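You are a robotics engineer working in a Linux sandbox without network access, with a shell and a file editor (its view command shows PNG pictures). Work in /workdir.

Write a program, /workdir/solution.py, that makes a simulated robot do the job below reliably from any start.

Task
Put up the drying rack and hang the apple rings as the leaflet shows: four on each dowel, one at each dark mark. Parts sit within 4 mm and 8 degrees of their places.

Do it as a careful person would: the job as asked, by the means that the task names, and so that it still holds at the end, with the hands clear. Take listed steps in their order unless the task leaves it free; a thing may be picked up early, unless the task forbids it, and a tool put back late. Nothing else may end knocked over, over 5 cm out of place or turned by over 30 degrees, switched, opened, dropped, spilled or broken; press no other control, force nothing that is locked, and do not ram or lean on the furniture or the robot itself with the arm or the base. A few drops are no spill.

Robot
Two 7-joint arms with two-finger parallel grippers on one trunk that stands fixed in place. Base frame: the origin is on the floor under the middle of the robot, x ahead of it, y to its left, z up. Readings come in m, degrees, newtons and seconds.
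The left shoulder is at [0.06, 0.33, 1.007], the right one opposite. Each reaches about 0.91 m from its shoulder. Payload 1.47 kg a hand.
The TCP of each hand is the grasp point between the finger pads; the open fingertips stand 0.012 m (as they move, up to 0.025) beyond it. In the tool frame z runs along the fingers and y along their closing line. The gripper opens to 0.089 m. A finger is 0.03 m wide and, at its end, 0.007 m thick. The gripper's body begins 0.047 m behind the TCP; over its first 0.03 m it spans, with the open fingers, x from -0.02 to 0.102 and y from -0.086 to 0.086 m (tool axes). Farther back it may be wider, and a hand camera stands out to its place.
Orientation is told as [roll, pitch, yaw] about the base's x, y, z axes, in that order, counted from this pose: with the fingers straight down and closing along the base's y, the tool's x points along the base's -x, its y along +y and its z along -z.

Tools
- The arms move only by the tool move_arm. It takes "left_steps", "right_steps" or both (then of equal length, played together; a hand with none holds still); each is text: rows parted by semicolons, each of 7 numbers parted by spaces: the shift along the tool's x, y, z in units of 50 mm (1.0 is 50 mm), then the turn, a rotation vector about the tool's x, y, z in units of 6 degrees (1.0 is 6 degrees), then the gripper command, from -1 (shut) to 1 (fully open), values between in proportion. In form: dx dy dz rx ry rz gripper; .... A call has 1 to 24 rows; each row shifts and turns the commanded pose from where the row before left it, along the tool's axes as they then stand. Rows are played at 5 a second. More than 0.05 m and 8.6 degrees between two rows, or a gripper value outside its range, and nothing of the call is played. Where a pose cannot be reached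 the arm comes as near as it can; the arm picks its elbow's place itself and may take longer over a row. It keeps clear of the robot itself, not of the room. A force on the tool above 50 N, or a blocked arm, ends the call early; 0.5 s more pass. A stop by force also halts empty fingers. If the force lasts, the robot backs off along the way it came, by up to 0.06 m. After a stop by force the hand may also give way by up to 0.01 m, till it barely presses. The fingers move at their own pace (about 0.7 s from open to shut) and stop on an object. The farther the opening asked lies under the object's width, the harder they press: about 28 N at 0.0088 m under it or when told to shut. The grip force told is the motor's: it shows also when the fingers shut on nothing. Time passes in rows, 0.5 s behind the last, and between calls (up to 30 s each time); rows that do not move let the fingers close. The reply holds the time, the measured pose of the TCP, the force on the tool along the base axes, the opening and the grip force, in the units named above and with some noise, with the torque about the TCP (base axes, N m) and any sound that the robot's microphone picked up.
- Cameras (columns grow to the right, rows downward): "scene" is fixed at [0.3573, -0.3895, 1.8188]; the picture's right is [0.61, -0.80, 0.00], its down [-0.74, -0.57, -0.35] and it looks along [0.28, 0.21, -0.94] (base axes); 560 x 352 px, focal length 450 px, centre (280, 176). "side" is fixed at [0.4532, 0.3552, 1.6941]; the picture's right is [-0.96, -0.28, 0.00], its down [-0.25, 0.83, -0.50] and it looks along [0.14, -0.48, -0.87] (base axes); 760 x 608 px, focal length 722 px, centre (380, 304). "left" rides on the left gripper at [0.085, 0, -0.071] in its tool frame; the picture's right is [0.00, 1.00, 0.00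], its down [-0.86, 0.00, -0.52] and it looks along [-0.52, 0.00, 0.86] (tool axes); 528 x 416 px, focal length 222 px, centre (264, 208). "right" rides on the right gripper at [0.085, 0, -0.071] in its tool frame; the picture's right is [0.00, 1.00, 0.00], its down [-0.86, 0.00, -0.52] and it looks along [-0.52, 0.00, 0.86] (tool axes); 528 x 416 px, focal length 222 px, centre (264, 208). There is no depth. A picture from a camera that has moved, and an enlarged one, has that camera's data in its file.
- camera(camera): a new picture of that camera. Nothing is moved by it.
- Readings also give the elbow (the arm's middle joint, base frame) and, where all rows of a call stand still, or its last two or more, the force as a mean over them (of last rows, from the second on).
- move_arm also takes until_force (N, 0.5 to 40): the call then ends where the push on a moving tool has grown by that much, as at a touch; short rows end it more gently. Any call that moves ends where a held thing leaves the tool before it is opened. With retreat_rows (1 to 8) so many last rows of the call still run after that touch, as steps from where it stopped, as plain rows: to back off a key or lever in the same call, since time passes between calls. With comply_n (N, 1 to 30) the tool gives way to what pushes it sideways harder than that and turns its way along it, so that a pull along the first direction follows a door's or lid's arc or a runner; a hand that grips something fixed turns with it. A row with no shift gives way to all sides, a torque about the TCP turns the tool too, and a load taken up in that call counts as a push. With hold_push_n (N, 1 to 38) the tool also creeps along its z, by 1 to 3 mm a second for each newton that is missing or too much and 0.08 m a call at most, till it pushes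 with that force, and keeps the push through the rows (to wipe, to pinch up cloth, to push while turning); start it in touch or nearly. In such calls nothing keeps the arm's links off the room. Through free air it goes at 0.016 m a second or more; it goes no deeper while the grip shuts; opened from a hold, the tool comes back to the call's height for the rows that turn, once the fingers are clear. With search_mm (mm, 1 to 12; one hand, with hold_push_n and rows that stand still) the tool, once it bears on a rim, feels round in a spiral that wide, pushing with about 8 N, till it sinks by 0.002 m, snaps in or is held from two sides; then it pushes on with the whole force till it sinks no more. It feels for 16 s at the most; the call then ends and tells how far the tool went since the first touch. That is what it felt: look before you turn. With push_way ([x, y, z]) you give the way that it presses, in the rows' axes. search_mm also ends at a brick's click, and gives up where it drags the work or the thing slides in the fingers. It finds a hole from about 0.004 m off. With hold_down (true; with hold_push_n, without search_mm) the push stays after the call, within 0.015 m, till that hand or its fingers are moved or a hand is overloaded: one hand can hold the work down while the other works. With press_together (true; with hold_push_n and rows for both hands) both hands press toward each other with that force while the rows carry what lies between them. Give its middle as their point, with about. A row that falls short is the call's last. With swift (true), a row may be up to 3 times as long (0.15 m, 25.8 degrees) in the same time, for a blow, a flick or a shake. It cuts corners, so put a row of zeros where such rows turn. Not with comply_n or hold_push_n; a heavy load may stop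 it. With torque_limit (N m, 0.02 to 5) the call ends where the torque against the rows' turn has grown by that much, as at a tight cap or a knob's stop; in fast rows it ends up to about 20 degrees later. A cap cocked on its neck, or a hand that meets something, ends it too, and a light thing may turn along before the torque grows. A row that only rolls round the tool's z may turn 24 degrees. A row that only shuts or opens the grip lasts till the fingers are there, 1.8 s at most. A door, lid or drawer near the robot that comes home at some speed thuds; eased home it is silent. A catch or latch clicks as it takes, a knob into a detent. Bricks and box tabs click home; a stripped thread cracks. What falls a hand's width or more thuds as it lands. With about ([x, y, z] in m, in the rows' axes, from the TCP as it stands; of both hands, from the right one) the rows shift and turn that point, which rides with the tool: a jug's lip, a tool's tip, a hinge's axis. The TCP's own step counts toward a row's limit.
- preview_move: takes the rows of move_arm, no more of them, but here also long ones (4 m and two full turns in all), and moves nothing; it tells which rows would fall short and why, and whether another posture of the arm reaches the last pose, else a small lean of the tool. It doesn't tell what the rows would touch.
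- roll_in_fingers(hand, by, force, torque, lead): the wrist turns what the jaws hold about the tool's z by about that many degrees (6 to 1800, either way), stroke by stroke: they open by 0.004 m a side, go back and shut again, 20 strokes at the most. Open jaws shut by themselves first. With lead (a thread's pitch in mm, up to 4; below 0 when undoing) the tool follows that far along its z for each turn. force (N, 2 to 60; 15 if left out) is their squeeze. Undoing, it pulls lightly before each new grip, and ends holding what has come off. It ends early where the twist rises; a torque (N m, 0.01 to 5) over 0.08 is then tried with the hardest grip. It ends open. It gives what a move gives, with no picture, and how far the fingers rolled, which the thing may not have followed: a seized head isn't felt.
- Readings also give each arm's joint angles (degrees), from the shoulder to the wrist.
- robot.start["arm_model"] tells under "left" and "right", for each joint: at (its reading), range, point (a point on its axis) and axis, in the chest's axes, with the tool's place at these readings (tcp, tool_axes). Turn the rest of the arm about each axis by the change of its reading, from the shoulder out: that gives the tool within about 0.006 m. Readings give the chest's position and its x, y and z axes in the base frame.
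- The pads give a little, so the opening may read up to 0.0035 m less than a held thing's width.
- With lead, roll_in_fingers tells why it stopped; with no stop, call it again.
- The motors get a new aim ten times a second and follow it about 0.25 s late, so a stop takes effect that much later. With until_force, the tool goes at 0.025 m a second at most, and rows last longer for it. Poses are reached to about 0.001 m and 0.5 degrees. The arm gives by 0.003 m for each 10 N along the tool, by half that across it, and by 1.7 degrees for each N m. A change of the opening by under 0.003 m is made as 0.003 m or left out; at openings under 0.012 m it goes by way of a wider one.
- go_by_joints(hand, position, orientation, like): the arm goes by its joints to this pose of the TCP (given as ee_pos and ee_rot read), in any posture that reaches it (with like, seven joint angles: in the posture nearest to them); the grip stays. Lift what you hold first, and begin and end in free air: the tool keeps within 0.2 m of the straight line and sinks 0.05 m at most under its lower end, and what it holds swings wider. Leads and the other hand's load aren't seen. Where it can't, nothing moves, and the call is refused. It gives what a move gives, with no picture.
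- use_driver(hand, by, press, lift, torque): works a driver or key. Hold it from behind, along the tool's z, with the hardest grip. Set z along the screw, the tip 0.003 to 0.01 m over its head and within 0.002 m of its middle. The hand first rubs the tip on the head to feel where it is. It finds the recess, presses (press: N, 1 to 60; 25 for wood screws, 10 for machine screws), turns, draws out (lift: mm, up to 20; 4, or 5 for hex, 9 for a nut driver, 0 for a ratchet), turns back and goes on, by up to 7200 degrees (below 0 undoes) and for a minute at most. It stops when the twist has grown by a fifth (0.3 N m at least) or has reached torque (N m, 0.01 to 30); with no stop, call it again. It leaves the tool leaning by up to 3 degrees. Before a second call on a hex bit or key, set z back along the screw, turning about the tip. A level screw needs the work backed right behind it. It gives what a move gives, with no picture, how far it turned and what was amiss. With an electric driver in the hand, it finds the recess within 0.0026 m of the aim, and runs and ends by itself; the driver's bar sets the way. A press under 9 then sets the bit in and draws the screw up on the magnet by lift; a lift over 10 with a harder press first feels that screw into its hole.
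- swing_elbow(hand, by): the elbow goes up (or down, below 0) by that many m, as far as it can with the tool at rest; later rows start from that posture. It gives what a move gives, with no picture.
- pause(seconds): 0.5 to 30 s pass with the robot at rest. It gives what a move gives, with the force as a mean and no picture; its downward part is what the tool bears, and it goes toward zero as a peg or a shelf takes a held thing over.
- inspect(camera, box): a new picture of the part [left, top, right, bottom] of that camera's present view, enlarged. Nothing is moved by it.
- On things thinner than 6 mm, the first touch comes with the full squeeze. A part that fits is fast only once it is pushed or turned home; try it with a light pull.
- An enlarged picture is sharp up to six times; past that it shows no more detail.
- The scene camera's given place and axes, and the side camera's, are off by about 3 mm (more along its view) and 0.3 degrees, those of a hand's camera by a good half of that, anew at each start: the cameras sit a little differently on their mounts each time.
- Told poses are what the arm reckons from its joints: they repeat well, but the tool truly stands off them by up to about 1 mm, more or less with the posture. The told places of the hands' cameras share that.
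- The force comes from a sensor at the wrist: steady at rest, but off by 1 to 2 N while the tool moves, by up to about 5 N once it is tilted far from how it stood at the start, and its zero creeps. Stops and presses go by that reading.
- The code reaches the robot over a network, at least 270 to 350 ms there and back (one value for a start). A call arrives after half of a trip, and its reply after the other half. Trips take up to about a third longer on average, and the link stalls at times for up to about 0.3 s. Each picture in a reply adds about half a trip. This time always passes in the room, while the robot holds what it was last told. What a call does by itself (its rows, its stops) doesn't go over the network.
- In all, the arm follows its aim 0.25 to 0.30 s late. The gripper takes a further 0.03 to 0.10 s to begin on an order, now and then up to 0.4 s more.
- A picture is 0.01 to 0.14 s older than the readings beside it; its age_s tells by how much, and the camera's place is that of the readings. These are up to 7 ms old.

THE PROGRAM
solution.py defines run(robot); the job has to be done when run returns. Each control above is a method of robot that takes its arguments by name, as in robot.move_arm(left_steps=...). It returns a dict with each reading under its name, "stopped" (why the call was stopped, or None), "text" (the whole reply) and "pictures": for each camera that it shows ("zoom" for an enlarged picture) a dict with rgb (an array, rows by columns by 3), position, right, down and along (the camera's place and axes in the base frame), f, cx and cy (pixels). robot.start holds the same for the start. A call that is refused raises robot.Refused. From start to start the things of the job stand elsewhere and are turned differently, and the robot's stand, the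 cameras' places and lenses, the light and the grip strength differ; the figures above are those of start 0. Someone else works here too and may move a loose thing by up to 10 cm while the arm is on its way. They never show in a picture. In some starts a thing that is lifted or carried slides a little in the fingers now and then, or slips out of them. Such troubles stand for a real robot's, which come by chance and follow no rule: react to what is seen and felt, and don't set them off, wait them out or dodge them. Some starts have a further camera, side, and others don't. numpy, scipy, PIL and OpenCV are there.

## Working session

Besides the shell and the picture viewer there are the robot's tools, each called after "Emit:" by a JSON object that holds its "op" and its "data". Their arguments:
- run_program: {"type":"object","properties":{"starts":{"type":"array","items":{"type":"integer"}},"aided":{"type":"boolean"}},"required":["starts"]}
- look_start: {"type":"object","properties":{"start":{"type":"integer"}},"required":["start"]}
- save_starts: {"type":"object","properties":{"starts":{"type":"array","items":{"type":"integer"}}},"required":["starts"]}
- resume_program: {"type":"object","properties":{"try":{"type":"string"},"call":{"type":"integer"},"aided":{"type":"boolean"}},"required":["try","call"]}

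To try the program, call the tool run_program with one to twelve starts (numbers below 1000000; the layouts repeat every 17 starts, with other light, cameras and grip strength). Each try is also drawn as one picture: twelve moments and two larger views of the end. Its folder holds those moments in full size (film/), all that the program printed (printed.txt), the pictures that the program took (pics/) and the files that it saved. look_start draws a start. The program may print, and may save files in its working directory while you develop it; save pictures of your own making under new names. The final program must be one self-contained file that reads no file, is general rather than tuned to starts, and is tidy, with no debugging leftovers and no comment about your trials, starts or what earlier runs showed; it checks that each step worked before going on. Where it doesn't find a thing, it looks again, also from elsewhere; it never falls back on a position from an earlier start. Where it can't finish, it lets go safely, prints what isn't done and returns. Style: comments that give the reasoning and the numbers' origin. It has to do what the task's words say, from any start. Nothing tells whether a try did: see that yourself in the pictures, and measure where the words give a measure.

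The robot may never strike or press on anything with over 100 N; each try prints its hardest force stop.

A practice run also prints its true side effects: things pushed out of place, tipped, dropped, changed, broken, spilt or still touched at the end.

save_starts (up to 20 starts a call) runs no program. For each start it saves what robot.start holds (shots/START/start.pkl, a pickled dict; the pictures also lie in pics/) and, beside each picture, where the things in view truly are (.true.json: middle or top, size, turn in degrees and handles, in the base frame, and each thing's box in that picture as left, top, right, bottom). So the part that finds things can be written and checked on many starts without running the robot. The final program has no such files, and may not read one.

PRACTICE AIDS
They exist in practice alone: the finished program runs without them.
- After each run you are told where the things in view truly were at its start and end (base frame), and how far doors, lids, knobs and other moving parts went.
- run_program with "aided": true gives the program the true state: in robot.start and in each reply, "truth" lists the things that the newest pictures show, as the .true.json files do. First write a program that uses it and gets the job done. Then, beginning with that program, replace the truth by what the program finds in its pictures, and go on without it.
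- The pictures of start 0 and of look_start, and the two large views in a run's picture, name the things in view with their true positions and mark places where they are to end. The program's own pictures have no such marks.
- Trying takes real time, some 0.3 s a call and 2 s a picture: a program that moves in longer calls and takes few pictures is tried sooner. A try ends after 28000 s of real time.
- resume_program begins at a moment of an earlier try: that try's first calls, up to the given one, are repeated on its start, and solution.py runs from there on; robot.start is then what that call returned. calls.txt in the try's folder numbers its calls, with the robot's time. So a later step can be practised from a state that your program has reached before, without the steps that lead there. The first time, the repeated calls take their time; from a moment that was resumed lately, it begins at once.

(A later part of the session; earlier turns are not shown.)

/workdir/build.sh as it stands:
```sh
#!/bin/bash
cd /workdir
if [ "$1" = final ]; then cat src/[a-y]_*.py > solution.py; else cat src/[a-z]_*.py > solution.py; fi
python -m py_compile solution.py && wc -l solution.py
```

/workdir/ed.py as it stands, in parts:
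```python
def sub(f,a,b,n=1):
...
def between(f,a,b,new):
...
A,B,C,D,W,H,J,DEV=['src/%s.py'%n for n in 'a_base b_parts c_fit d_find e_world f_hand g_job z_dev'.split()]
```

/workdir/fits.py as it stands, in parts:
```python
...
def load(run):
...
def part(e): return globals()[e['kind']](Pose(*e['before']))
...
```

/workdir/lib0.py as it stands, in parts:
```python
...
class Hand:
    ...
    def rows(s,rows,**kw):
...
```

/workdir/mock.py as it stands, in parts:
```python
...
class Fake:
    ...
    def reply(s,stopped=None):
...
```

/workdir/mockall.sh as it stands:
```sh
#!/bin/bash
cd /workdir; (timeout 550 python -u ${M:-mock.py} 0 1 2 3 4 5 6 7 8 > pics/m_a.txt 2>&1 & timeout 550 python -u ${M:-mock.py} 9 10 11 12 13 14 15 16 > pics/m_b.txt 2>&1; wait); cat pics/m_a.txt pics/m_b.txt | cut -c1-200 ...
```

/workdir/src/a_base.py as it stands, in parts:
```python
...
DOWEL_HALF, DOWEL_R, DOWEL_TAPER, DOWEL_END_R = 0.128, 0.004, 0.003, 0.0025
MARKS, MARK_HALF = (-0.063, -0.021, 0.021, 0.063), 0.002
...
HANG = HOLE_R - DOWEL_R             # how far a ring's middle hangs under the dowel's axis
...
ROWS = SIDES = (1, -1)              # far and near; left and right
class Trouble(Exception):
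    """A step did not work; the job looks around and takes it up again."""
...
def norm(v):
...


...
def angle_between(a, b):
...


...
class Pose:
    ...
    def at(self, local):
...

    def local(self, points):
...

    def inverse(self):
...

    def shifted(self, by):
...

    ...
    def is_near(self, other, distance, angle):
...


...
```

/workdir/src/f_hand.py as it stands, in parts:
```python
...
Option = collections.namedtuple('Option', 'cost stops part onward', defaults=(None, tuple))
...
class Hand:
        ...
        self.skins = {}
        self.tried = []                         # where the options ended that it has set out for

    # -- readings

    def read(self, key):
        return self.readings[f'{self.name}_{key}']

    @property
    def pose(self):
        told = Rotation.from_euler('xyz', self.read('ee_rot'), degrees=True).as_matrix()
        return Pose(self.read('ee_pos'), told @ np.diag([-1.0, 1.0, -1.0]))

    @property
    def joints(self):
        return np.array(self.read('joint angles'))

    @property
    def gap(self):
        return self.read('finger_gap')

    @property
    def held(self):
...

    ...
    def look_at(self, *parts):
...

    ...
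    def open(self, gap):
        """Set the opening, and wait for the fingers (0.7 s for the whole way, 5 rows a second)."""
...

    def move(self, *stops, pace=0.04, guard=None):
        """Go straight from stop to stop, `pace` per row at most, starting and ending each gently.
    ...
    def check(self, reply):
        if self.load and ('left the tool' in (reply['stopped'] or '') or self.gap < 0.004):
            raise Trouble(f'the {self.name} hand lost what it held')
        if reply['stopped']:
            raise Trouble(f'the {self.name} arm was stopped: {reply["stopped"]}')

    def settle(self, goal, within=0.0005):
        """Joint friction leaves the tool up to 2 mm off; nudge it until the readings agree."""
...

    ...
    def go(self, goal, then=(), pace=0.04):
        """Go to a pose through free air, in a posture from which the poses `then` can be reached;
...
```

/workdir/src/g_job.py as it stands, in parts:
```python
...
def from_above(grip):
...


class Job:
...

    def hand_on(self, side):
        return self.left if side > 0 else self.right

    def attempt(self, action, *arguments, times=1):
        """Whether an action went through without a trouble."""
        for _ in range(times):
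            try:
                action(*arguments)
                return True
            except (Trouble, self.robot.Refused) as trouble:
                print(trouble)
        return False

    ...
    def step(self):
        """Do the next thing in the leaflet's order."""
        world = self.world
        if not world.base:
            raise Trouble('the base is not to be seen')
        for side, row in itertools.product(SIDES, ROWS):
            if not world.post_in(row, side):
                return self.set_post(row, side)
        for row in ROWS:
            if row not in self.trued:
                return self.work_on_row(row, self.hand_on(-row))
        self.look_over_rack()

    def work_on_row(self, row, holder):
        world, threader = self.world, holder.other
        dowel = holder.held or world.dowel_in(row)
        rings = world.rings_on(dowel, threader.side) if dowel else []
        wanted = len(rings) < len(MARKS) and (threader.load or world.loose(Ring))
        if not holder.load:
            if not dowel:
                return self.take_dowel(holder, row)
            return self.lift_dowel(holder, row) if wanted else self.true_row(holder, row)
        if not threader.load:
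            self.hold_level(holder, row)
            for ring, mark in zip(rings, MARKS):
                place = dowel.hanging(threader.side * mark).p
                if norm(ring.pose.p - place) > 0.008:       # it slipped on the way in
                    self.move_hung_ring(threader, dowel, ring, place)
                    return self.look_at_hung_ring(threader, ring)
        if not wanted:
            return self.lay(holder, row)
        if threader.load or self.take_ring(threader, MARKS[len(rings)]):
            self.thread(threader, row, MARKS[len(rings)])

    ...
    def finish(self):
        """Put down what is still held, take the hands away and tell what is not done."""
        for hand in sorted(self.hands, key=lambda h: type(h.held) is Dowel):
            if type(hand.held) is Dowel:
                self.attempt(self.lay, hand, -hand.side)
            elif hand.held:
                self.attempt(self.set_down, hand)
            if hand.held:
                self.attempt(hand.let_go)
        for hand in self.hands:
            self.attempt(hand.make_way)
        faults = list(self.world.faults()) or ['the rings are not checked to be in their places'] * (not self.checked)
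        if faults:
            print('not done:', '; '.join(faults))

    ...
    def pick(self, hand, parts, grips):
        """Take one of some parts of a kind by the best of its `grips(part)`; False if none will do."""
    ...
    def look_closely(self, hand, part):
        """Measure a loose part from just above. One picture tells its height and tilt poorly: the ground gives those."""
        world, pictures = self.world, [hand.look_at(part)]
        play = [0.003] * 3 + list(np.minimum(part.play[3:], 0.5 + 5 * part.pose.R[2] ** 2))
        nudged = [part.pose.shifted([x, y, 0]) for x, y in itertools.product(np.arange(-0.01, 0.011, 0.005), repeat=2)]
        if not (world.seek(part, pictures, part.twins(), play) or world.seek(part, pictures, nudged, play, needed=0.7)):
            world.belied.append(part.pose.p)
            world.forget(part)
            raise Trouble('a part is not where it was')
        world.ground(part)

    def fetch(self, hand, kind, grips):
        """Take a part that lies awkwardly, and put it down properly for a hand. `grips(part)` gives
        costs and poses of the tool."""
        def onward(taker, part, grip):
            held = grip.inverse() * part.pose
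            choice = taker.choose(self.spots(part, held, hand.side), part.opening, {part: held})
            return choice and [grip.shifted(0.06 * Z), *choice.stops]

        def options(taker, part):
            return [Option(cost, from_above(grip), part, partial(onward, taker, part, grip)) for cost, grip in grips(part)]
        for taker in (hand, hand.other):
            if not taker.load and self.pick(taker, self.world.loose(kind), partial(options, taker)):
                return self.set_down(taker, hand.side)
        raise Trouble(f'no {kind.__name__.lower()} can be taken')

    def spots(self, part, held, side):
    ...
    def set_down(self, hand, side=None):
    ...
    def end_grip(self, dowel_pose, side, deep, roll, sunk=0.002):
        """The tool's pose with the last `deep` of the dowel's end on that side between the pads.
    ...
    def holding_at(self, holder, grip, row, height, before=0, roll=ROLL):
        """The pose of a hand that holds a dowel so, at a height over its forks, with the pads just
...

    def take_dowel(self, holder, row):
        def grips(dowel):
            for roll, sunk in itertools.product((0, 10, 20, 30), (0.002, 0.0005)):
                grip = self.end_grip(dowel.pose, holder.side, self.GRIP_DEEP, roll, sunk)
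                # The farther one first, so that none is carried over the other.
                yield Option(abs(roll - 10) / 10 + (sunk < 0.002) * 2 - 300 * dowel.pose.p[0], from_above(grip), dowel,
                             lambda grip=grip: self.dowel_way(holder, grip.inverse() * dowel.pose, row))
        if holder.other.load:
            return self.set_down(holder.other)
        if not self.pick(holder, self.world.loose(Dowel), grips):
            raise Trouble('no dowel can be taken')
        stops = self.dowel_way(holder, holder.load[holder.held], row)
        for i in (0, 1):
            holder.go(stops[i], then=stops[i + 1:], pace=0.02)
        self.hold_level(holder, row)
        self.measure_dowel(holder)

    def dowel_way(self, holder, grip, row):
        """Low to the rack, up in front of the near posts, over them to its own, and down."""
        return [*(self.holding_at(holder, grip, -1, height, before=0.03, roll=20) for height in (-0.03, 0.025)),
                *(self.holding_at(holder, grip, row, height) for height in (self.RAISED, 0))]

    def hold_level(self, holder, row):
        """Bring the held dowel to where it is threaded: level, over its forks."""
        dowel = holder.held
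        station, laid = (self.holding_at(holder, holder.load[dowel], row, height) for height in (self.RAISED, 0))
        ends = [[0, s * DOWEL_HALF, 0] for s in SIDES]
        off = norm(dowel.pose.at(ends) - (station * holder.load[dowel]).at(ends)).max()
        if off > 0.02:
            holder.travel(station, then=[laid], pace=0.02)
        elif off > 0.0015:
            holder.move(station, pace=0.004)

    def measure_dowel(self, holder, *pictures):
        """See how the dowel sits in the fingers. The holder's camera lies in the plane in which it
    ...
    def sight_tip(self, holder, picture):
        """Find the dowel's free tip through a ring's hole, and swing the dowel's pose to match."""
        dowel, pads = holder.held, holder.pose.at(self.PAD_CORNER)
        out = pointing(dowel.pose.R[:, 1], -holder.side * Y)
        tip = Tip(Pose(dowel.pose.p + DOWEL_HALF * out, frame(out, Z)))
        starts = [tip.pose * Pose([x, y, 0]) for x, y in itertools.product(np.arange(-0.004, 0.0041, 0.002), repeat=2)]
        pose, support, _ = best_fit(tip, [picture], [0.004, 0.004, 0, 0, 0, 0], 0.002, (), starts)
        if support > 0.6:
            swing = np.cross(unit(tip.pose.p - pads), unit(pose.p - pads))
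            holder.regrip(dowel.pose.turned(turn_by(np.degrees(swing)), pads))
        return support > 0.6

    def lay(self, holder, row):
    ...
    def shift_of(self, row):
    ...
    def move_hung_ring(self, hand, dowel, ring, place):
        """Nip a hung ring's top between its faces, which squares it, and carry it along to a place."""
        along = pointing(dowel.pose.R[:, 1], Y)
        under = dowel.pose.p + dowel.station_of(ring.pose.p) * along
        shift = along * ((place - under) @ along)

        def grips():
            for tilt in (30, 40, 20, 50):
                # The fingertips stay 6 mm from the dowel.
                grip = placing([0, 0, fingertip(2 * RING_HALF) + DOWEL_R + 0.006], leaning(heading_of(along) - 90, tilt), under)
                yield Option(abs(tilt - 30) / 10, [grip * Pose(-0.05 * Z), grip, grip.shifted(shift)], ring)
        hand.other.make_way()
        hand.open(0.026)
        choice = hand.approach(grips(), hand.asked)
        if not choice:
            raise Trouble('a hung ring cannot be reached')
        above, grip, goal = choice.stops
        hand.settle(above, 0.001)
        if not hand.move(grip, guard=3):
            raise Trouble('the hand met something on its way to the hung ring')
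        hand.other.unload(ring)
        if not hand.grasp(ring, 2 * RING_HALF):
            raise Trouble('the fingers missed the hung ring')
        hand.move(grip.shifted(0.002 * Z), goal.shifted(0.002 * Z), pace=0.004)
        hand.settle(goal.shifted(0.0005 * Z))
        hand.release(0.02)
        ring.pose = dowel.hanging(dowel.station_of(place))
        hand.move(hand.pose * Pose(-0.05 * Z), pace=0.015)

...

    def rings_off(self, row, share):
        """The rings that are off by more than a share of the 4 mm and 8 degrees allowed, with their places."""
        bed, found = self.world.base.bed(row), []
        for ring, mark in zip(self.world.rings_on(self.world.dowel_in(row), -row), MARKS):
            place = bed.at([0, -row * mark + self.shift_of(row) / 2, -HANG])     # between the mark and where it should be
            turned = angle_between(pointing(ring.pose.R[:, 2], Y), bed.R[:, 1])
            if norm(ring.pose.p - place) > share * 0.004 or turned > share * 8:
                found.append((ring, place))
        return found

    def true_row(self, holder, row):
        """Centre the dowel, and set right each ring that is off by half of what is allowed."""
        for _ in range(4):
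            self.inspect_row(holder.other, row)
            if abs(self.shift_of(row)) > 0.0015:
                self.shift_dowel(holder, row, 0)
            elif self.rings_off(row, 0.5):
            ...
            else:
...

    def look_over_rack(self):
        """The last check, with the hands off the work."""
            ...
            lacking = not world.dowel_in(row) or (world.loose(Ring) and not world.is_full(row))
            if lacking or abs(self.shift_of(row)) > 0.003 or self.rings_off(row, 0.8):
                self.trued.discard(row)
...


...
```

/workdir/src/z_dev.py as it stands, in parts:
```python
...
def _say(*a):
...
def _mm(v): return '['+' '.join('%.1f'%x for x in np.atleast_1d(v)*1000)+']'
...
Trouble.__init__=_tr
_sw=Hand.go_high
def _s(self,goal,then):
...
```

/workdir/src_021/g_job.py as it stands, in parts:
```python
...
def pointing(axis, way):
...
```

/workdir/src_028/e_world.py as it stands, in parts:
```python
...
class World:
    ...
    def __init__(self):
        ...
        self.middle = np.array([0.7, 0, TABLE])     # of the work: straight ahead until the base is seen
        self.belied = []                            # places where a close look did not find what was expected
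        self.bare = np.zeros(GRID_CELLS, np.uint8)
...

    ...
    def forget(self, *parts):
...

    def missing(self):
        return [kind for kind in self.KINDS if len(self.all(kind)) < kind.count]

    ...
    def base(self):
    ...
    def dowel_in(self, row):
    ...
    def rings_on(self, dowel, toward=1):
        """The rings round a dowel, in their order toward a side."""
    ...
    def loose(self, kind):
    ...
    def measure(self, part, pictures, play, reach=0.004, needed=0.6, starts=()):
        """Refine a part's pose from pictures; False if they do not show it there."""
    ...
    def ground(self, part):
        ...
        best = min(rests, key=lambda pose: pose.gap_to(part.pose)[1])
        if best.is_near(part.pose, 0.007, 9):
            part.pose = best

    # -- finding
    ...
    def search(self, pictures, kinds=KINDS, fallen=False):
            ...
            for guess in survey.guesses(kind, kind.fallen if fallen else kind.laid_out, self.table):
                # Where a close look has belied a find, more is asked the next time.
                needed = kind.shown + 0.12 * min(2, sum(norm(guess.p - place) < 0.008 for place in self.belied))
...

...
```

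```bash
cd /workdir; for s in 67 68 70 71 73 74 75 76; do echo == $s; grep "errors\|^END [wa]\|move_hung" runs/029_start$s/log.txt | uniq | cut -c1-250 | sed 's/ t90//g'; done
```

```text
== 67
  426   errors 1 [0.4] [0.0 0.6 0.7 0.4] [1.1 7.5 0.1 0.6] 1
  426 > move_hung_ring right Dowel Ring ndarray
  459   errors 1 [0.4] [0.1 1.0 0.7 0.5] [0.6 0.5 0.4 0.6] 0
  694   errors -1 [-0.7] [-0.5 -0.7 -0.8 -0.2] [0.9 0.4 3.9 6.1] 1
  694 > move_hung_ring left Dowel Ring ndarray
  753   errors -1 [-0.7] [-0.4 -0.6 -0.8 -3.7] [0.8 0.4 1.6 0.7] 1
  753 > move_hung_ring left Dowel Ring ndarray
  787   errors 1 [0.5] [0.2 1.2 0.9 0.6] [0.1 0.3 0.1 0.2] 0
  787   errors -1 [-0.7] [-0.5 -0.8 -0.9 0.7] [0.8 0.5 1.6 1.0] 0
END wooden [-38 0 73] y0 t56 [37 1 73] y0 t56
END apple [-37 -63 67] y-1 [37 -62 67] y0 [-39 -21 67] y0 [37 -19 67] y0 [-38 20 67] y-2 [37 22 67] y0 [38 64 67] y0 [-38 64 67] y1
== 68
  493   errors 1 [-0.3] [-2.0 -0.8 -0.9 -1.2] [12.7 0.2 4.7 4.0] 3
  493 > move_hung_ring left Dowel Ring ndarray
  517 > move_hung_ring left Dowel Ring ndarray
  534 > move_hung_ring right Dowel Ring ndarray
  559   errors 1 [0.0] [0.4 -0.4 -0.6 0.7] [0.5 0.1 0.1 0.2] 0
  787   errors -1 [-0.2] [-0.1 -0.3 -0.1 0.2] [1.1 1.8 2.2 0.3] 0
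  794   errors 1 [-0.1] [0.4 -0.4 -0.5 0.8] [0.1 0.2 0.2 0.3] 0
  794   errors -1 [-0.4] [-0.0 -0.3 -0.1 0.2] [1.0 1.9 2.1 0.3] 0
END wooden [-38 0 73] y0 t72 [38 0 73] y0 t56
END apple [38 -63 67] y0 [-38 -63 67] y-1 [39 -22 67] y0 [-38 -22 67] y-45 t91 [38 20 67] y0 [-37 21 67] y2 [39 63 67] y0 [-38 63 67] y0
== 70
  447   errors 1 [0.3] [-0.1 0.7 1.0 -0.2] [0.4 0.2 0.3 0.1] 0
  735   errors -1 [-0.2] [0.7 0.1 -0.4 0.0] [1.7 0.4 0.9 3.7] 0
  741   errors 1 [0.1] [-0.5 0.3 0.5 -0.6] [0.3 0.5 0.3 0.4] 0
  741   errors -1 [-0.2] [0.7 0.2 -0.4 0.1] [1.6 0.3 0.9 3.8] 0
END wooden [-38 0 73] y0 t56 [38 1 73] y1 t55
END apple [39 -63 67] y1 [-38 -62 67] y2 [39 -20 67] y1 [-39 -20 67] y0 [-38 21 67] y1 [38 22 67] y1 [38 63 67] y1 [-38 63 67] y4
== 71
  420   errors 1 [0.5] [-0.6 -1.7 -1.1 0.2] [5.9 3.4 0.9 0.3] 1
  420 > move_hung_ring right Dowel Ring ndarray
  450   errors 1 [-1.3] [0.2 -3.8 -3.2 -2.0] [0.5 3.3 0.7 0.2] 2
  450 > move_hung_ring left Dowel Ring ndarray
  467 > move_hung_ring right Dowel Ring ndarray
  777   errors -1 [0.7] [1.7 1.5 1.1 1.6] [0.1 2.0 2.0 0.5] 0
  783   errors 1 [0.1] [1.3 0.5 1.0 -0.8] [0.2 0.5 0.2 0.2] 0
  783   errors -1 [0.6] [1.7 1.6 1.1 1.6] [0.1 2.0 2.0 0.6] 0
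END wooden [-38.2 0.7 73] y0 t56 [37.2 -0.5 73] y0 t56
END apple [-37.7 -60.9 67] y0 [37.7 -62.1 67] y0 [-38.7 -19.4 67] y1 [36.8 -20.6 67] y-1 [-37.5 22.7 67] y1 [36.9 21.7 67] y-1 [-37.4 65 67] y0 [38.8 61.7 67] y0
== 73
  428   errors 1 [-0.3] [-2.6 -0.2 -0.4 0.4] [0.6 0.1 3.9 2.7] 1
  428 > move_hung_ring right Dowel Ring ndarray
  454   errors 1 [-0.0] [-0.1 0.1 -0.1 0.7] [0.4 0.1 4.1 2.5] 1
  454 > move_hung_ring left Dowel Ring ndarray
  474   errors 1 [-0.0] [0.1 0.2 0.6 0.6] [0.5 0.2 0.5 2.6] 0
  721   errors -1 [-0.5] [0.8 0.0 -3.9 -0.5] [0.1 0.6 2.8 1.0] 1
  721 > move_hung_ring left Dowel Ring ndarray
  752   errors -1 [-0.6] [0.6 -0.1 0.1 -0.6] [0.3 0.4 0.6 1.0] 0
  752   errors 1 [0.1] [-0.1 0.2 0.6 0.8] [0.0 0.1 0.2 2.3] 0
  752   errors -1 [-0.6] [0.6 -0.2 0.0 -0.6] [0.2 0.4 0.3 1.2] 0
END wooden [-39 -1.3 73] y0 t56 [38 0.3 73] y0 t56
END apple [-38.1 -63.3 67] y0 [38.9 -62.7 67] y0 [-37.4 -21.4 67] y0 [38.6 -20.7 67] y0 [-39.6 20.7 67] y0 [-40.6 20.7 67] y0 [38.4 21.3 67] y1 [-37.9 61.7 67] y-1 [38.1 63.3 67] y-2
== 74
  421   errors 1 [-0.2] [-2.3 -2.0 -2.1 -2.3] [6.3 5.8 0.4 0.2] 4
  421 > move_hung_ring left Dowel Ring ndarray
  444 > move_hung_ring left Dowel Ring ndarray
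  463 > move_hung_ring right Dowel Ring ndarray
  491 > move_hung_ring right Dowel Ring ndarray
  515   errors 1 [-0.2] [-1.3 -1.1 -0.7 0.4] [0.5 0.4 0.7 0.3] 0
  761   errors -1 [-0.6] [-0.1 -0.9 2.4 -0.4] [0.1 2.6 17.5 0.2] 1
  761 > move_hung_ring left Dowel Ring ndarray
  792   errors -1 [-0.2] [0.1 -0.6 2.0 -0.2] [0.1 2.7 0.3 0.2] 1
  792 > move_hung_ring left Dowel Ring ndarray
  849   errors 1 [-0.2] [-1.2 -1.0 -0.2 0.6] [0.4 0.3 0.3 0.6] 0
  849   errors -1 [-0.3] [-0.1 -0.9 -2.4 -0.4] [0.1 2.3 0.4 0.2] 0
END wooden [-38.1 -0.3 73] y0 t57 [38.1 0.3 73] y0 t56
END apple [-37.5 -62.5 67] y0 [38.6 -63.9 67] y1 [-38.6 -21.4 67] y2 [38.6 -20.7 67] y1 [-39.8 18.8 67] y0 [38.6 21.4 67] y0 [-39.7 62.9 67] y0 [38.6 64.5 67] y0
== 75
  420   errors 1 [0.9] [1.5 1.4 -0.5 0.8] [0.3 6.3 9.4 4.5] 3
  420 > move_hung_ring left Dowel Ring ndarray
  442 > move_hung_ring left Dowel Ring ndarray
  458 > move_hung_ring right Dowel Ring ndarray
  490   errors 1 [1.2] [1.8 0.3 0.7 1.5] [0.2 0.1 2.0 0.1] 0
  726   errors -1 [1.1] [1.8 2.5 2.3 1.0] [1.0 1.7 2.5 1.4] 0
  732   errors 1 [1.1] [1.7 0.1 0.5 1.4] [0.2 0.2 1.9 0.4] 0
  732   errors -1 [1.1] [1.9 2.6 2.5 1.2] [1.3 1.6 2.5 1.4] 0
END wooden [-38 1.7 73] y0 t52 [38 1.3 73] y0 t56
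END apple [-37.1 -60.4 67] y0 [38.9 -60.7 67] y0 [37.6 -20.7 67] y0 [-38.3 -18.3 67] y2 [38.4 22.3 67] y-2 [-37.6 24.7 67] y-3 [-38.9 64.7 67] y-2 [38.1 65.3 67] y0
== 76
  448   errors 1 [1.0] [-0.9 0.4 -0.7 1.6] [0.1 0.3 0.8 0.2] 0
  719   errors -1 [1.4] [3.6 5.3 3.1 5.3] [0.2 2.1 2.3 0.7] 4
  719 > move_hung_ring right Dowel Ring ndarray
  745 > move_hung_ring right Dowel Ring ndarray
  761 > move_hung_ring left Dowel Ring ndarray
  785 > move_hung_ring left Dowel Ring ndarray
  828   errors -1 [-1.2] [-0.3 -0.5 -2.2 -2.3] [0.3 0.4 0.5 0.6] 0
  834   errors 1 [0.7] [-0.8 -0.1 -1.4 0.7] [1.0 0.2 0.3 0.6] 0
  834   errors -1 [-1.3] [-0.3 -0.5 -2.2 -2.3] [0.3 0.4 0.5 0.7] 0
END wooden [-39.1 -0.3 73] y0 t57 [38.1 0.3 73] y0 t55
END apple [-39.5 -63.4 67] y0 [38.6 -64.8 67] y1 [-38.6 -21.4 67] y0 [38.6 -21.7 67] y0 [-39.8 18.8 67] y0 [38.4 19.4 67] y0 [-39.8 60.9 67] y0 [38.5 63.5 67] y0
```

```bash
cd /workdir; cp -r src src_029; cat ed.py; python - <<'E'
import pickle,numpy as np
for k in range(17):
    w=pickle.load(open('/workdir/pics/world%d.pkl'%k,'rb'))
    B=[t for t in w['things'] if t[0]=='Base'][0]
    loc=lambda p:((p-B[1])@B[2]*1000)[:2].round().astype(int).tolist()
    print(k,[loc(t[1]) for t in w['things'] if t[0]=='Dowel'],[loc(t[1]) for t in w['things'] if t[0]=='Mat'],'ring',min((abs(loc(t[1])[1]),loc(t[1])) for t in w['things'] if t[0]=='Ring')[1], 'post',[loc(t[1]) for t in w['things'] if t[0]=='Post'])
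E
```

```text
def sub(f,a,b,n=1):
    s=open(f).read();assert s.count(a)>=1,(f,a);assert n!=1 or s.count(a)==1,(f,a,s.count(a));open(f,'w').write(s.replace(a,b))
def between(f,a,b,new):
    s=open(f).read();assert s.count(a)==1,(f,a,s.count(a));i=s.index(a);j=s.index(b,i);open(f,'w').write(s[:i]+new+s[j:])
A,B,C,D,W,H,J,DEV=['src/%s.py'%n for n in 'a_base b_parts c_fit d_find e_world f_hand g_job z_dev'.split()]
0 [[-117, 31], [-161, 28]] [[-17, 267], [-29, -296]] ring [-84, 217] post [[-164, 240], [-172, 312], [-167, -235], [-150, -190]]
1 [[-132, -23], [-175, -18]] [[-13, 257], [-7, -282]] ring [39, 199] post [[-158, -206], [-195, -230], [-191, 193], [-184, 137]]
2 [[-118, 30], [-162, 29]] [[-4, -302], [-10, 277]] ring [29, 227] post [[-178, -248], [-179, -153], [-177, 188], [-171, 231]]
3 [[-127, 12], [-170, 22]] [[-44, -238], [10, 279]] ring [5, -197] post [[-167, -198], [-182, 209], [-132, 186], [-179, -141]]
4 [[-128, 20], [-172, 20]] [[-26, -239], [-10, 286]] ring [18, -193] post [[-165, 221], [-153, -281], [-187, -184], [-163, 262]]
5 [[-126, 8], [-170, 6]] [[-36, -270], [-8, 272]] ring [-117, -208] post [[-195, -170], [-186, 194], [-181, -270], [-191, 271]]
6 [[-148, 23], [-192, 26]] [[9, 270], [-33, -260]] ring [0, -206] post [[-162, 226], [-215, -262], [-176, 302], [-213, -182]]
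7 [[-124, -9], [-168, -3]] [[-39, -289], [-10, 246]] ring [-69, 213] post [[-197, -283], [-156, 179], [-185, -159], [-195, 229]]
8 [[-131, 8], [-173, 19]] [[-17, -256], [22, 246]] ring [58, -198] post [[-152, -322], [-178, 228], [-172, -149], [-129, 183]]
9 [[-124, -45], [-168, -52]] [[-31, -295], [-1, 265]] ring [-45, 221] post [[-173, -301], [-171, -226], [-122, 228], [-177, 125]]
10 [[-146, 0], [-189, -7]] [[-41, 254], [-2, -293]] ring [38, 230] post [[-175, -237], [-199, 167], [-133, -198], [-214, 239]]
11 [[-141, 35], [-184, 45]] [[-35, -246], [-18, 265]] ring [6, -189] post [[-150, -128], [-222, -278], [-163, 204], [-158, 261]]
12 [[-132, -6], [-175, -12]] [[30, -277], [-68, 278]] ring [217, -209] post [[-200, 236], [-128, -236], [-128, -164], [-219, 179]]
13 [[-136, 41], [-180, 44]] [[-10, -240], [5, 276]] ring [-92, -181] post [[-179, -265], [-130, -113], [-172, 276], [-178, 216]]
14 [[-141, 18], [-185, 15]] [[-49, 302], [-21, -255]] ring [-57, -203] post [[-196, 321], [-190, -279], [-160, -195], [-175, 250]]
15 [[-139, 43], [-183, 50]] [[-57, -255], [7, 267]] ring [49, 206] post [[-192, -202], [-116, 275], [-189, -118], [-173, 213]]
16 [[-125, -20], [-169, -20]] [[-19, -274], [-16, 276]] ring [36, -215] post [[-182, -212], [-171, -288], [-185, 294], [-192, 203]]
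```

```bash
cd /workdir; python - <<'E'
from ed import *
sub(W,"""        if best.is_near(part.pose, 0.007, 9):
            part.pose = best
""","""        if best.is_near(part.pose, 0.007 if best.p[2] < part.pose.p[2] else 0.015, 9):     # it cannot be sunk in
            part.pose = best
""")
sub(W,"""    def missing(self):
""","""    def doubt(self, *parts):
        self.belied += [part.pose.p for part in parts]
        self.forget(*parts)

    def missing(self):
""")
sub(W,"# places where a close look did not find what was expected","# places of finds that turned out doubtful")
sub(W,"# Where a close look has belied a find, more is asked the next time.","# Where a find was belied, more is asked the next time.")
sub(J,"""            world.belied.append(part.pose.p)
            world.forget(part)
""","""            world.doubt(part)
""")
sub(J,"""        raise Trouble(f'no {kind.__name__.lower()} can be taken')
""","""        self.world.doubt(*self.world.loose(kind))
        raise Trouble(f'no {kind.__name__.lower()} can be taken')
""")
between(J,"    def take_dowel(self, holder, row):","    def hold_level(",'''    def take_dowel(self, holder, row):
        """A fallen dowel may leave room only for a short grip, or only at its other end."""
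        def grips(hand, deep, dowel):
            for roll, sunk in itertools.product((0, 10, 20, 30), (0.002, 0.0005)):
                grip = self.end_grip(dowel.pose, hand.side, deep, roll, sunk)
                # The farther one first, so that none is carried over the other.
                yield Option(abs(roll - 10) / 10 + (sunk < 0.002) * 2 - 300 * dowel.pose.p[0], from_above(grip), dowel,
                             partial(self.dowel_way, hand, grip.inverse() * dowel.pose, row))
        if holder.other.load:
            return self.set_down(holder.other)
        for hand, deep in itertools.product((holder, holder.other), (self.GRIP_DEEP, self.GRIP_SHORT)):
            if self.pick(hand, self.world.loose(Dowel), partial(grips, hand, deep)):
                stops = self.dowel_way(hand, hand.load[hand.held], row)
                for i in range(3):
                    hand.go(stops[i], then=stops[i + 1:], pace=0.02)
                self.hold_level(hand, row)
                return self.measure_dowel(hand)
        self.world.doubt(*self.world.loose(Dowel))
        raise Trouble('no dowel can be taken')

    def dowel_way(self, holder, grip, row):
        """Low to the rack, up in front of the near posts, over them to its own, and down. At first
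        its end stands well out beside the base, where it could be taken again after a fall."""
        out = 0.025 * holder.side * self.world.base.pose.R[:, 1]
        return [*(self.holding_at(holder, grip, -1, height, before, roll=20).shifted(out)
                  for height, before in ((-0.035, 0.1), (-0.03, 0.03), (0.025, 0.03))),
                *(self.holding_at(holder, grip, row, height) for height in (self.RAISED, 0))]

    def grip_depth(self, holder):
        return DOWEL_HALF - abs(holder.held.pose.local(holder.pose.at(self.PAD_CORNER))[1])

''')
sub(J,"""        world, threader = self.world, holder.other
        dowel = holder.held or world.dowel_in(row)
""","""        world, threader = self.world, holder.other
        for hand in self.hands:
            if type(hand.held) is Dowel and (hand is threader or self.grip_depth(hand) < 0.7 * self.GRIP_DEEP):
                return self.lay(hand, row)      # from its forks it can be taken properly
        dowel = holder.held or world.dowel_in(row)
""")
sub(J,"""                self.attempt(self.lay, hand, -hand.side)
""","""                self.attempt(self.lay, hand, ROWS[len(self.trued) > 0])
""")
sub(J,"""        hand.settle(above, 0.001)
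        if not hand.move(grip, guard=3):
""","""        hand.settle(above, 0.001)
        # As seen from afar or by the other hand, both places are up to 3 mm off for this one.
        self.world.measure(ring, [hand.look_at(ring)], [0.002, 0.002, 0.003, 5, 2, 0], needed=0.5)
        grip, goal = (pose.shifted(along * (along @ (ring.pose.p - under))) for pose in (grip, goal))
        if not hand.move(grip, guard=3):
""")
sub(J,"""        if support > 0.6:
            swing""","""        if support > 0.55:
            swing""")
sub(J,"return support > 0.6","return support > 0.55")
between(J,"    def rings_off(self, row, share):","    def true_row(",'''    def rings_off(self, row, share):
        """The rings that are off by more than a share of the 4 mm and 8 degrees allowed, with their
        places. Where the dowel is not quite centred, they go between the mark and where it should be."""
        bed, half_shift, found = self.world.base.bed(row), self.shift_of(row) / 2, []
        for ring, mark in zip(self.world.rings_on(self.world.dowel_in(row), -row), MARKS):
            place = bed.at([0, -row * mark + half_shift, -HANG])
            turned = angle_between(pointing(ring.pose.R[:, 2], Y), bed.R[:, 1])
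            if norm(ring.pose.p - place) + abs(half_shift) > share * 0.004 or turned > share * 8:
                found.append((ring, place))
        return found

''')
sub(J,"abs(self.shift_of(row)) > 0.003 or self.rings_off(row, 0.8)","abs(self.shift_of(row)) > 0.0025 or self.rings_off(row, 0.7)")
E
grep -n "ROWS\[len" -B4 -A6 src/g_job.py; ./build.sh; NOISE=1 ./mockall.sh
```

```text
146-    def finish(self):
147-        """Put down what is still held, take the hands away and tell what is not done."""
148-        for hand in sorted(self.hands, key=lambda h: type(h.held) is Dowel):
149-            if type(hand.held) is Dowel:
150:                self.attempt(self.lay, hand, ROWS[len(self.trued) > 0])
151-            elif hand.held:
152-                self.attempt(self.set_down, hand)
153-            if hand.held:
154-                self.attempt(hand.let_go)
155-        for hand in self.hands:
156-            self.attempt(hand.make_way)
2224 solution.py
0 cpu 32 sim 648 calls 305 swingfail 0 rise [] noway 0 MOCK 0 elb [368, 446] fetch 0 ok
1 cpu 27 sim 783 calls 365 swingfail 1 rise [] noway 0 MOCK 0 elb [421, 389] fetch 0 ok
2 cpu 27 sim 856 calls 403 swingfail 0 rise [] noway 0 MOCK 0 elb [374, 366] fetch 0 ok
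3 cpu 34 sim 707 calls 333 swingfail 0 rise [] noway 0 MOCK 0 elb [406, 453] fetch 0 ok
4 cpu 27 sim 702 calls 321 swingfail 1 rise [] noway 0 MOCK 0 elb [405, 396] fetch 0 ok
5 cpu 31 sim 710 calls 323 swingfail 1 rise [] noway 0 MOCK 0 elb [453, 389] fetch 0 ok
6 cpu 32 sim 715 calls 340 swingfail 1 rise [] noway 0 MOCK 0 elb [347, 452] fetch 0 ok
7 cpu 38 sim 589 calls 274 swingfail 0 rise [] noway 0 MOCK 0 elb [353, 479] fetch 0 ok
8 cpu 34 sim 674 calls 307 swingfail 3 rise [] noway 0 MOCK 0 elb [452, 412] fetch 0 ok
9 cpu 24 sim 661 calls 305 swingfail 1 rise [] noway 0 MOCK 0 elb [454, 391] fetch 0 ok
10 cpu 29 sim 770 calls 367 swingfail 0 rise [] noway 0 MOCK 0 elb [383, 487] fetch 0 ok
11 cpu 27 sim 855 calls 403 swingfail 0 rise [] noway 0 MOCK 0 elb [370, 411] fetch 0 ok
12 cpu 34 sim 719 calls 339 swingfail 0 rise [] noway 0 MOCK 0 elb [380, 470] fetch 0 ok
13 cpu 26 sim 690 calls 320 swingfail 0 rise [] noway 0 MOCK 0 elb [346, 418] fetch 0 ok
14 cpu 26 sim 701 calls 321 swingfail 0 rise [] noway 0 MOCK 0 elb [404, 370] fetch 0 ok
15 cpu 38 sim 743 calls 346 swingfail 1 rise [] noway 0 MOCK 0 elb [346, 522] fetch 0 ok
16 cpu 33 sim 596 calls 278 swingfail 0 rise [] noway 1 MOCK 0 elb [360, 492] fetch 0 ok
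```

```bash
cd /workdir; python - <<'E'
from ed import *
sub(J,"ROWS[len(self.trued) > 0])","self.row)")
sub(J,"""    def hand_on(self, side):""","""    @property
    def row(self):
        \"\"\"The row whose turn it is.\"\"\"
        return next((row for row in ROWS if row not in self.trued), None)

    def hand_on(self, side):""")
sub(J,"""        for row in ROWS:
            if row not in self.trued:
                return self.work_on_row(row, self.hand_on(-row))
        self.look_over_rack()
""","""        if self.row:
            return self.work_on_row(self.row, self.hand_on(-self.row))
        self.look_over_rack()
""")
sub(J,"""            except (Trouble, self.robot.Refused) as trouble:
                print(trouble)
""","""            except Exception as trouble:        # whatever it was, the hands must not be left in the work
                print(trouble)
""")
sub(DEV,"_sw=Hand.go_high","""def _at(self,action,*arguments,times=1):
    def act(*a):
        try: action(*a)
        except Trouble: raise
        except Exception: print('EXC Error',_tb.format_exc()[-900:]);raise
    return _at0(self,act,*arguments,times=times)
_at0=Job.attempt;Job.attempt=_at
_sw=Hand.go_high""")
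E
mkdir -p inj; cat > inj/z_inject.py <<'E'

def _inject(robot):
    g=np.random.default_rng(int(abs(robot.start['pictures']['left']['position'][1])*1e5)+int(robot.start['pictures']['left']['rgb'].sum()%1000))
    plan={('Post',int(g.integers(4))):g.uniform(.015,.25),('Ring',int(g.integers(8))):g.uniform(.03,.45),('Ring',int(g.integers(8))):g.uniform(.03,.45),('Dowel',int(g.integers(2))):g.uniform(.03,.3)}
    at_station=int(g.integers(1,8)) if g.random()<.6 else -1
    _say('PLAN',plan,at_station)
    count=collections.Counter();left={}
    grasp,play,swing,take,release=Hand.grasp,Hand.play,Hand.swing,Job.take_ring,Hand.release
    def drop(h):
        left.pop(h.name,None);asked=h.asked;_say('DROP',type(h.held).__name__,_mm(h.held.pose.p),'base',_mm(h.world.base.pose.local(h.held.pose.p)))
        h.asked=h.gap+.008;play(h,[np.zeros(6)]*4);h.asked=asked
        return play(h,[np.zeros(6)]*4)
    def g2(h,part,width=None):
        ok=grasp(h,part,width)
        if ok and _sys._getframe(1).f_code.co_name=='pick':
            k=type(part).__name__
            if (k,count[k]) in plan: left[h.name]=plan[k,count[k]]
            count[k]+=1
        return ok
    def p2(h,rows,**k):
        if h.name in left and h.load and not k:
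            d=np.cumsum([norm(r[:3])*.05 for r in rows])
            if d[-1]>left[h.name]:
                play(h,rows[:int(np.argmax(d>left[h.name]))+1]);return dict(drop(h),stopped='the held thing left the tool')
            left[h.name]-=d[-1]
        return play(h,rows,**k)
    def s2(h,pose,*a):
        d=norm(h.pose.p-pose.p);ok=swing(h,pose,*a)
        if h.name in left and h.load:
            left[h.name]-=d
            if left[h.name]<0: h.check(dict(drop(h),stopped='the held thing left the tool'))
        return ok
    def t2(j,hand,mark):
        count['take']+=1
        if count['take']-1==at_station: drop(hand.other)
        return take(j,hand,mark)
    def r2(h,gap):
        left.pop(h.name,None);return release(h,gap)
    Hand.grasp,Hand.play,Hand.swing,Job.take_ring,Hand.release=g2,p2,s2,t2,r2
E
cp inj/z_inject.py src/; ./build.sh; grep -n "still_holds\|holds_something" src/*.py
```

```text
2274 solution.py
src/f_hand.py:151:    def holds_something(self):
src/f_hand.py:515:        if not self.holds_something():
src/f_hand.py:517:        if self.holds_something() and width - 0.004 < self.gap < width + 0.002:
src/f_hand.py:522:    def still_holds(self):
src/f_hand.py:526:        return self.holds_something() and self.gap > gap - 0.003
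src/g_job.py:132:            if part and not hand.still_holds():
```

```bash
cd /workdir; python - <<'E'
from ed import *
sub(H,"""        if self.load and ('left the tool' in (reply['stopped'] or '') or self.gap < 0.004):
            raise Trouble(f'the {self.name} hand lost what it held')
""","""        if 'left the tool' in (reply['stopped'] or '') or any(h.load and h.gap < 0.004 for h in (self, self.other)):
            raise Trouble('a hand lost what it held')
""")
E
./build.sh
```

```text
2274 solution.py
```

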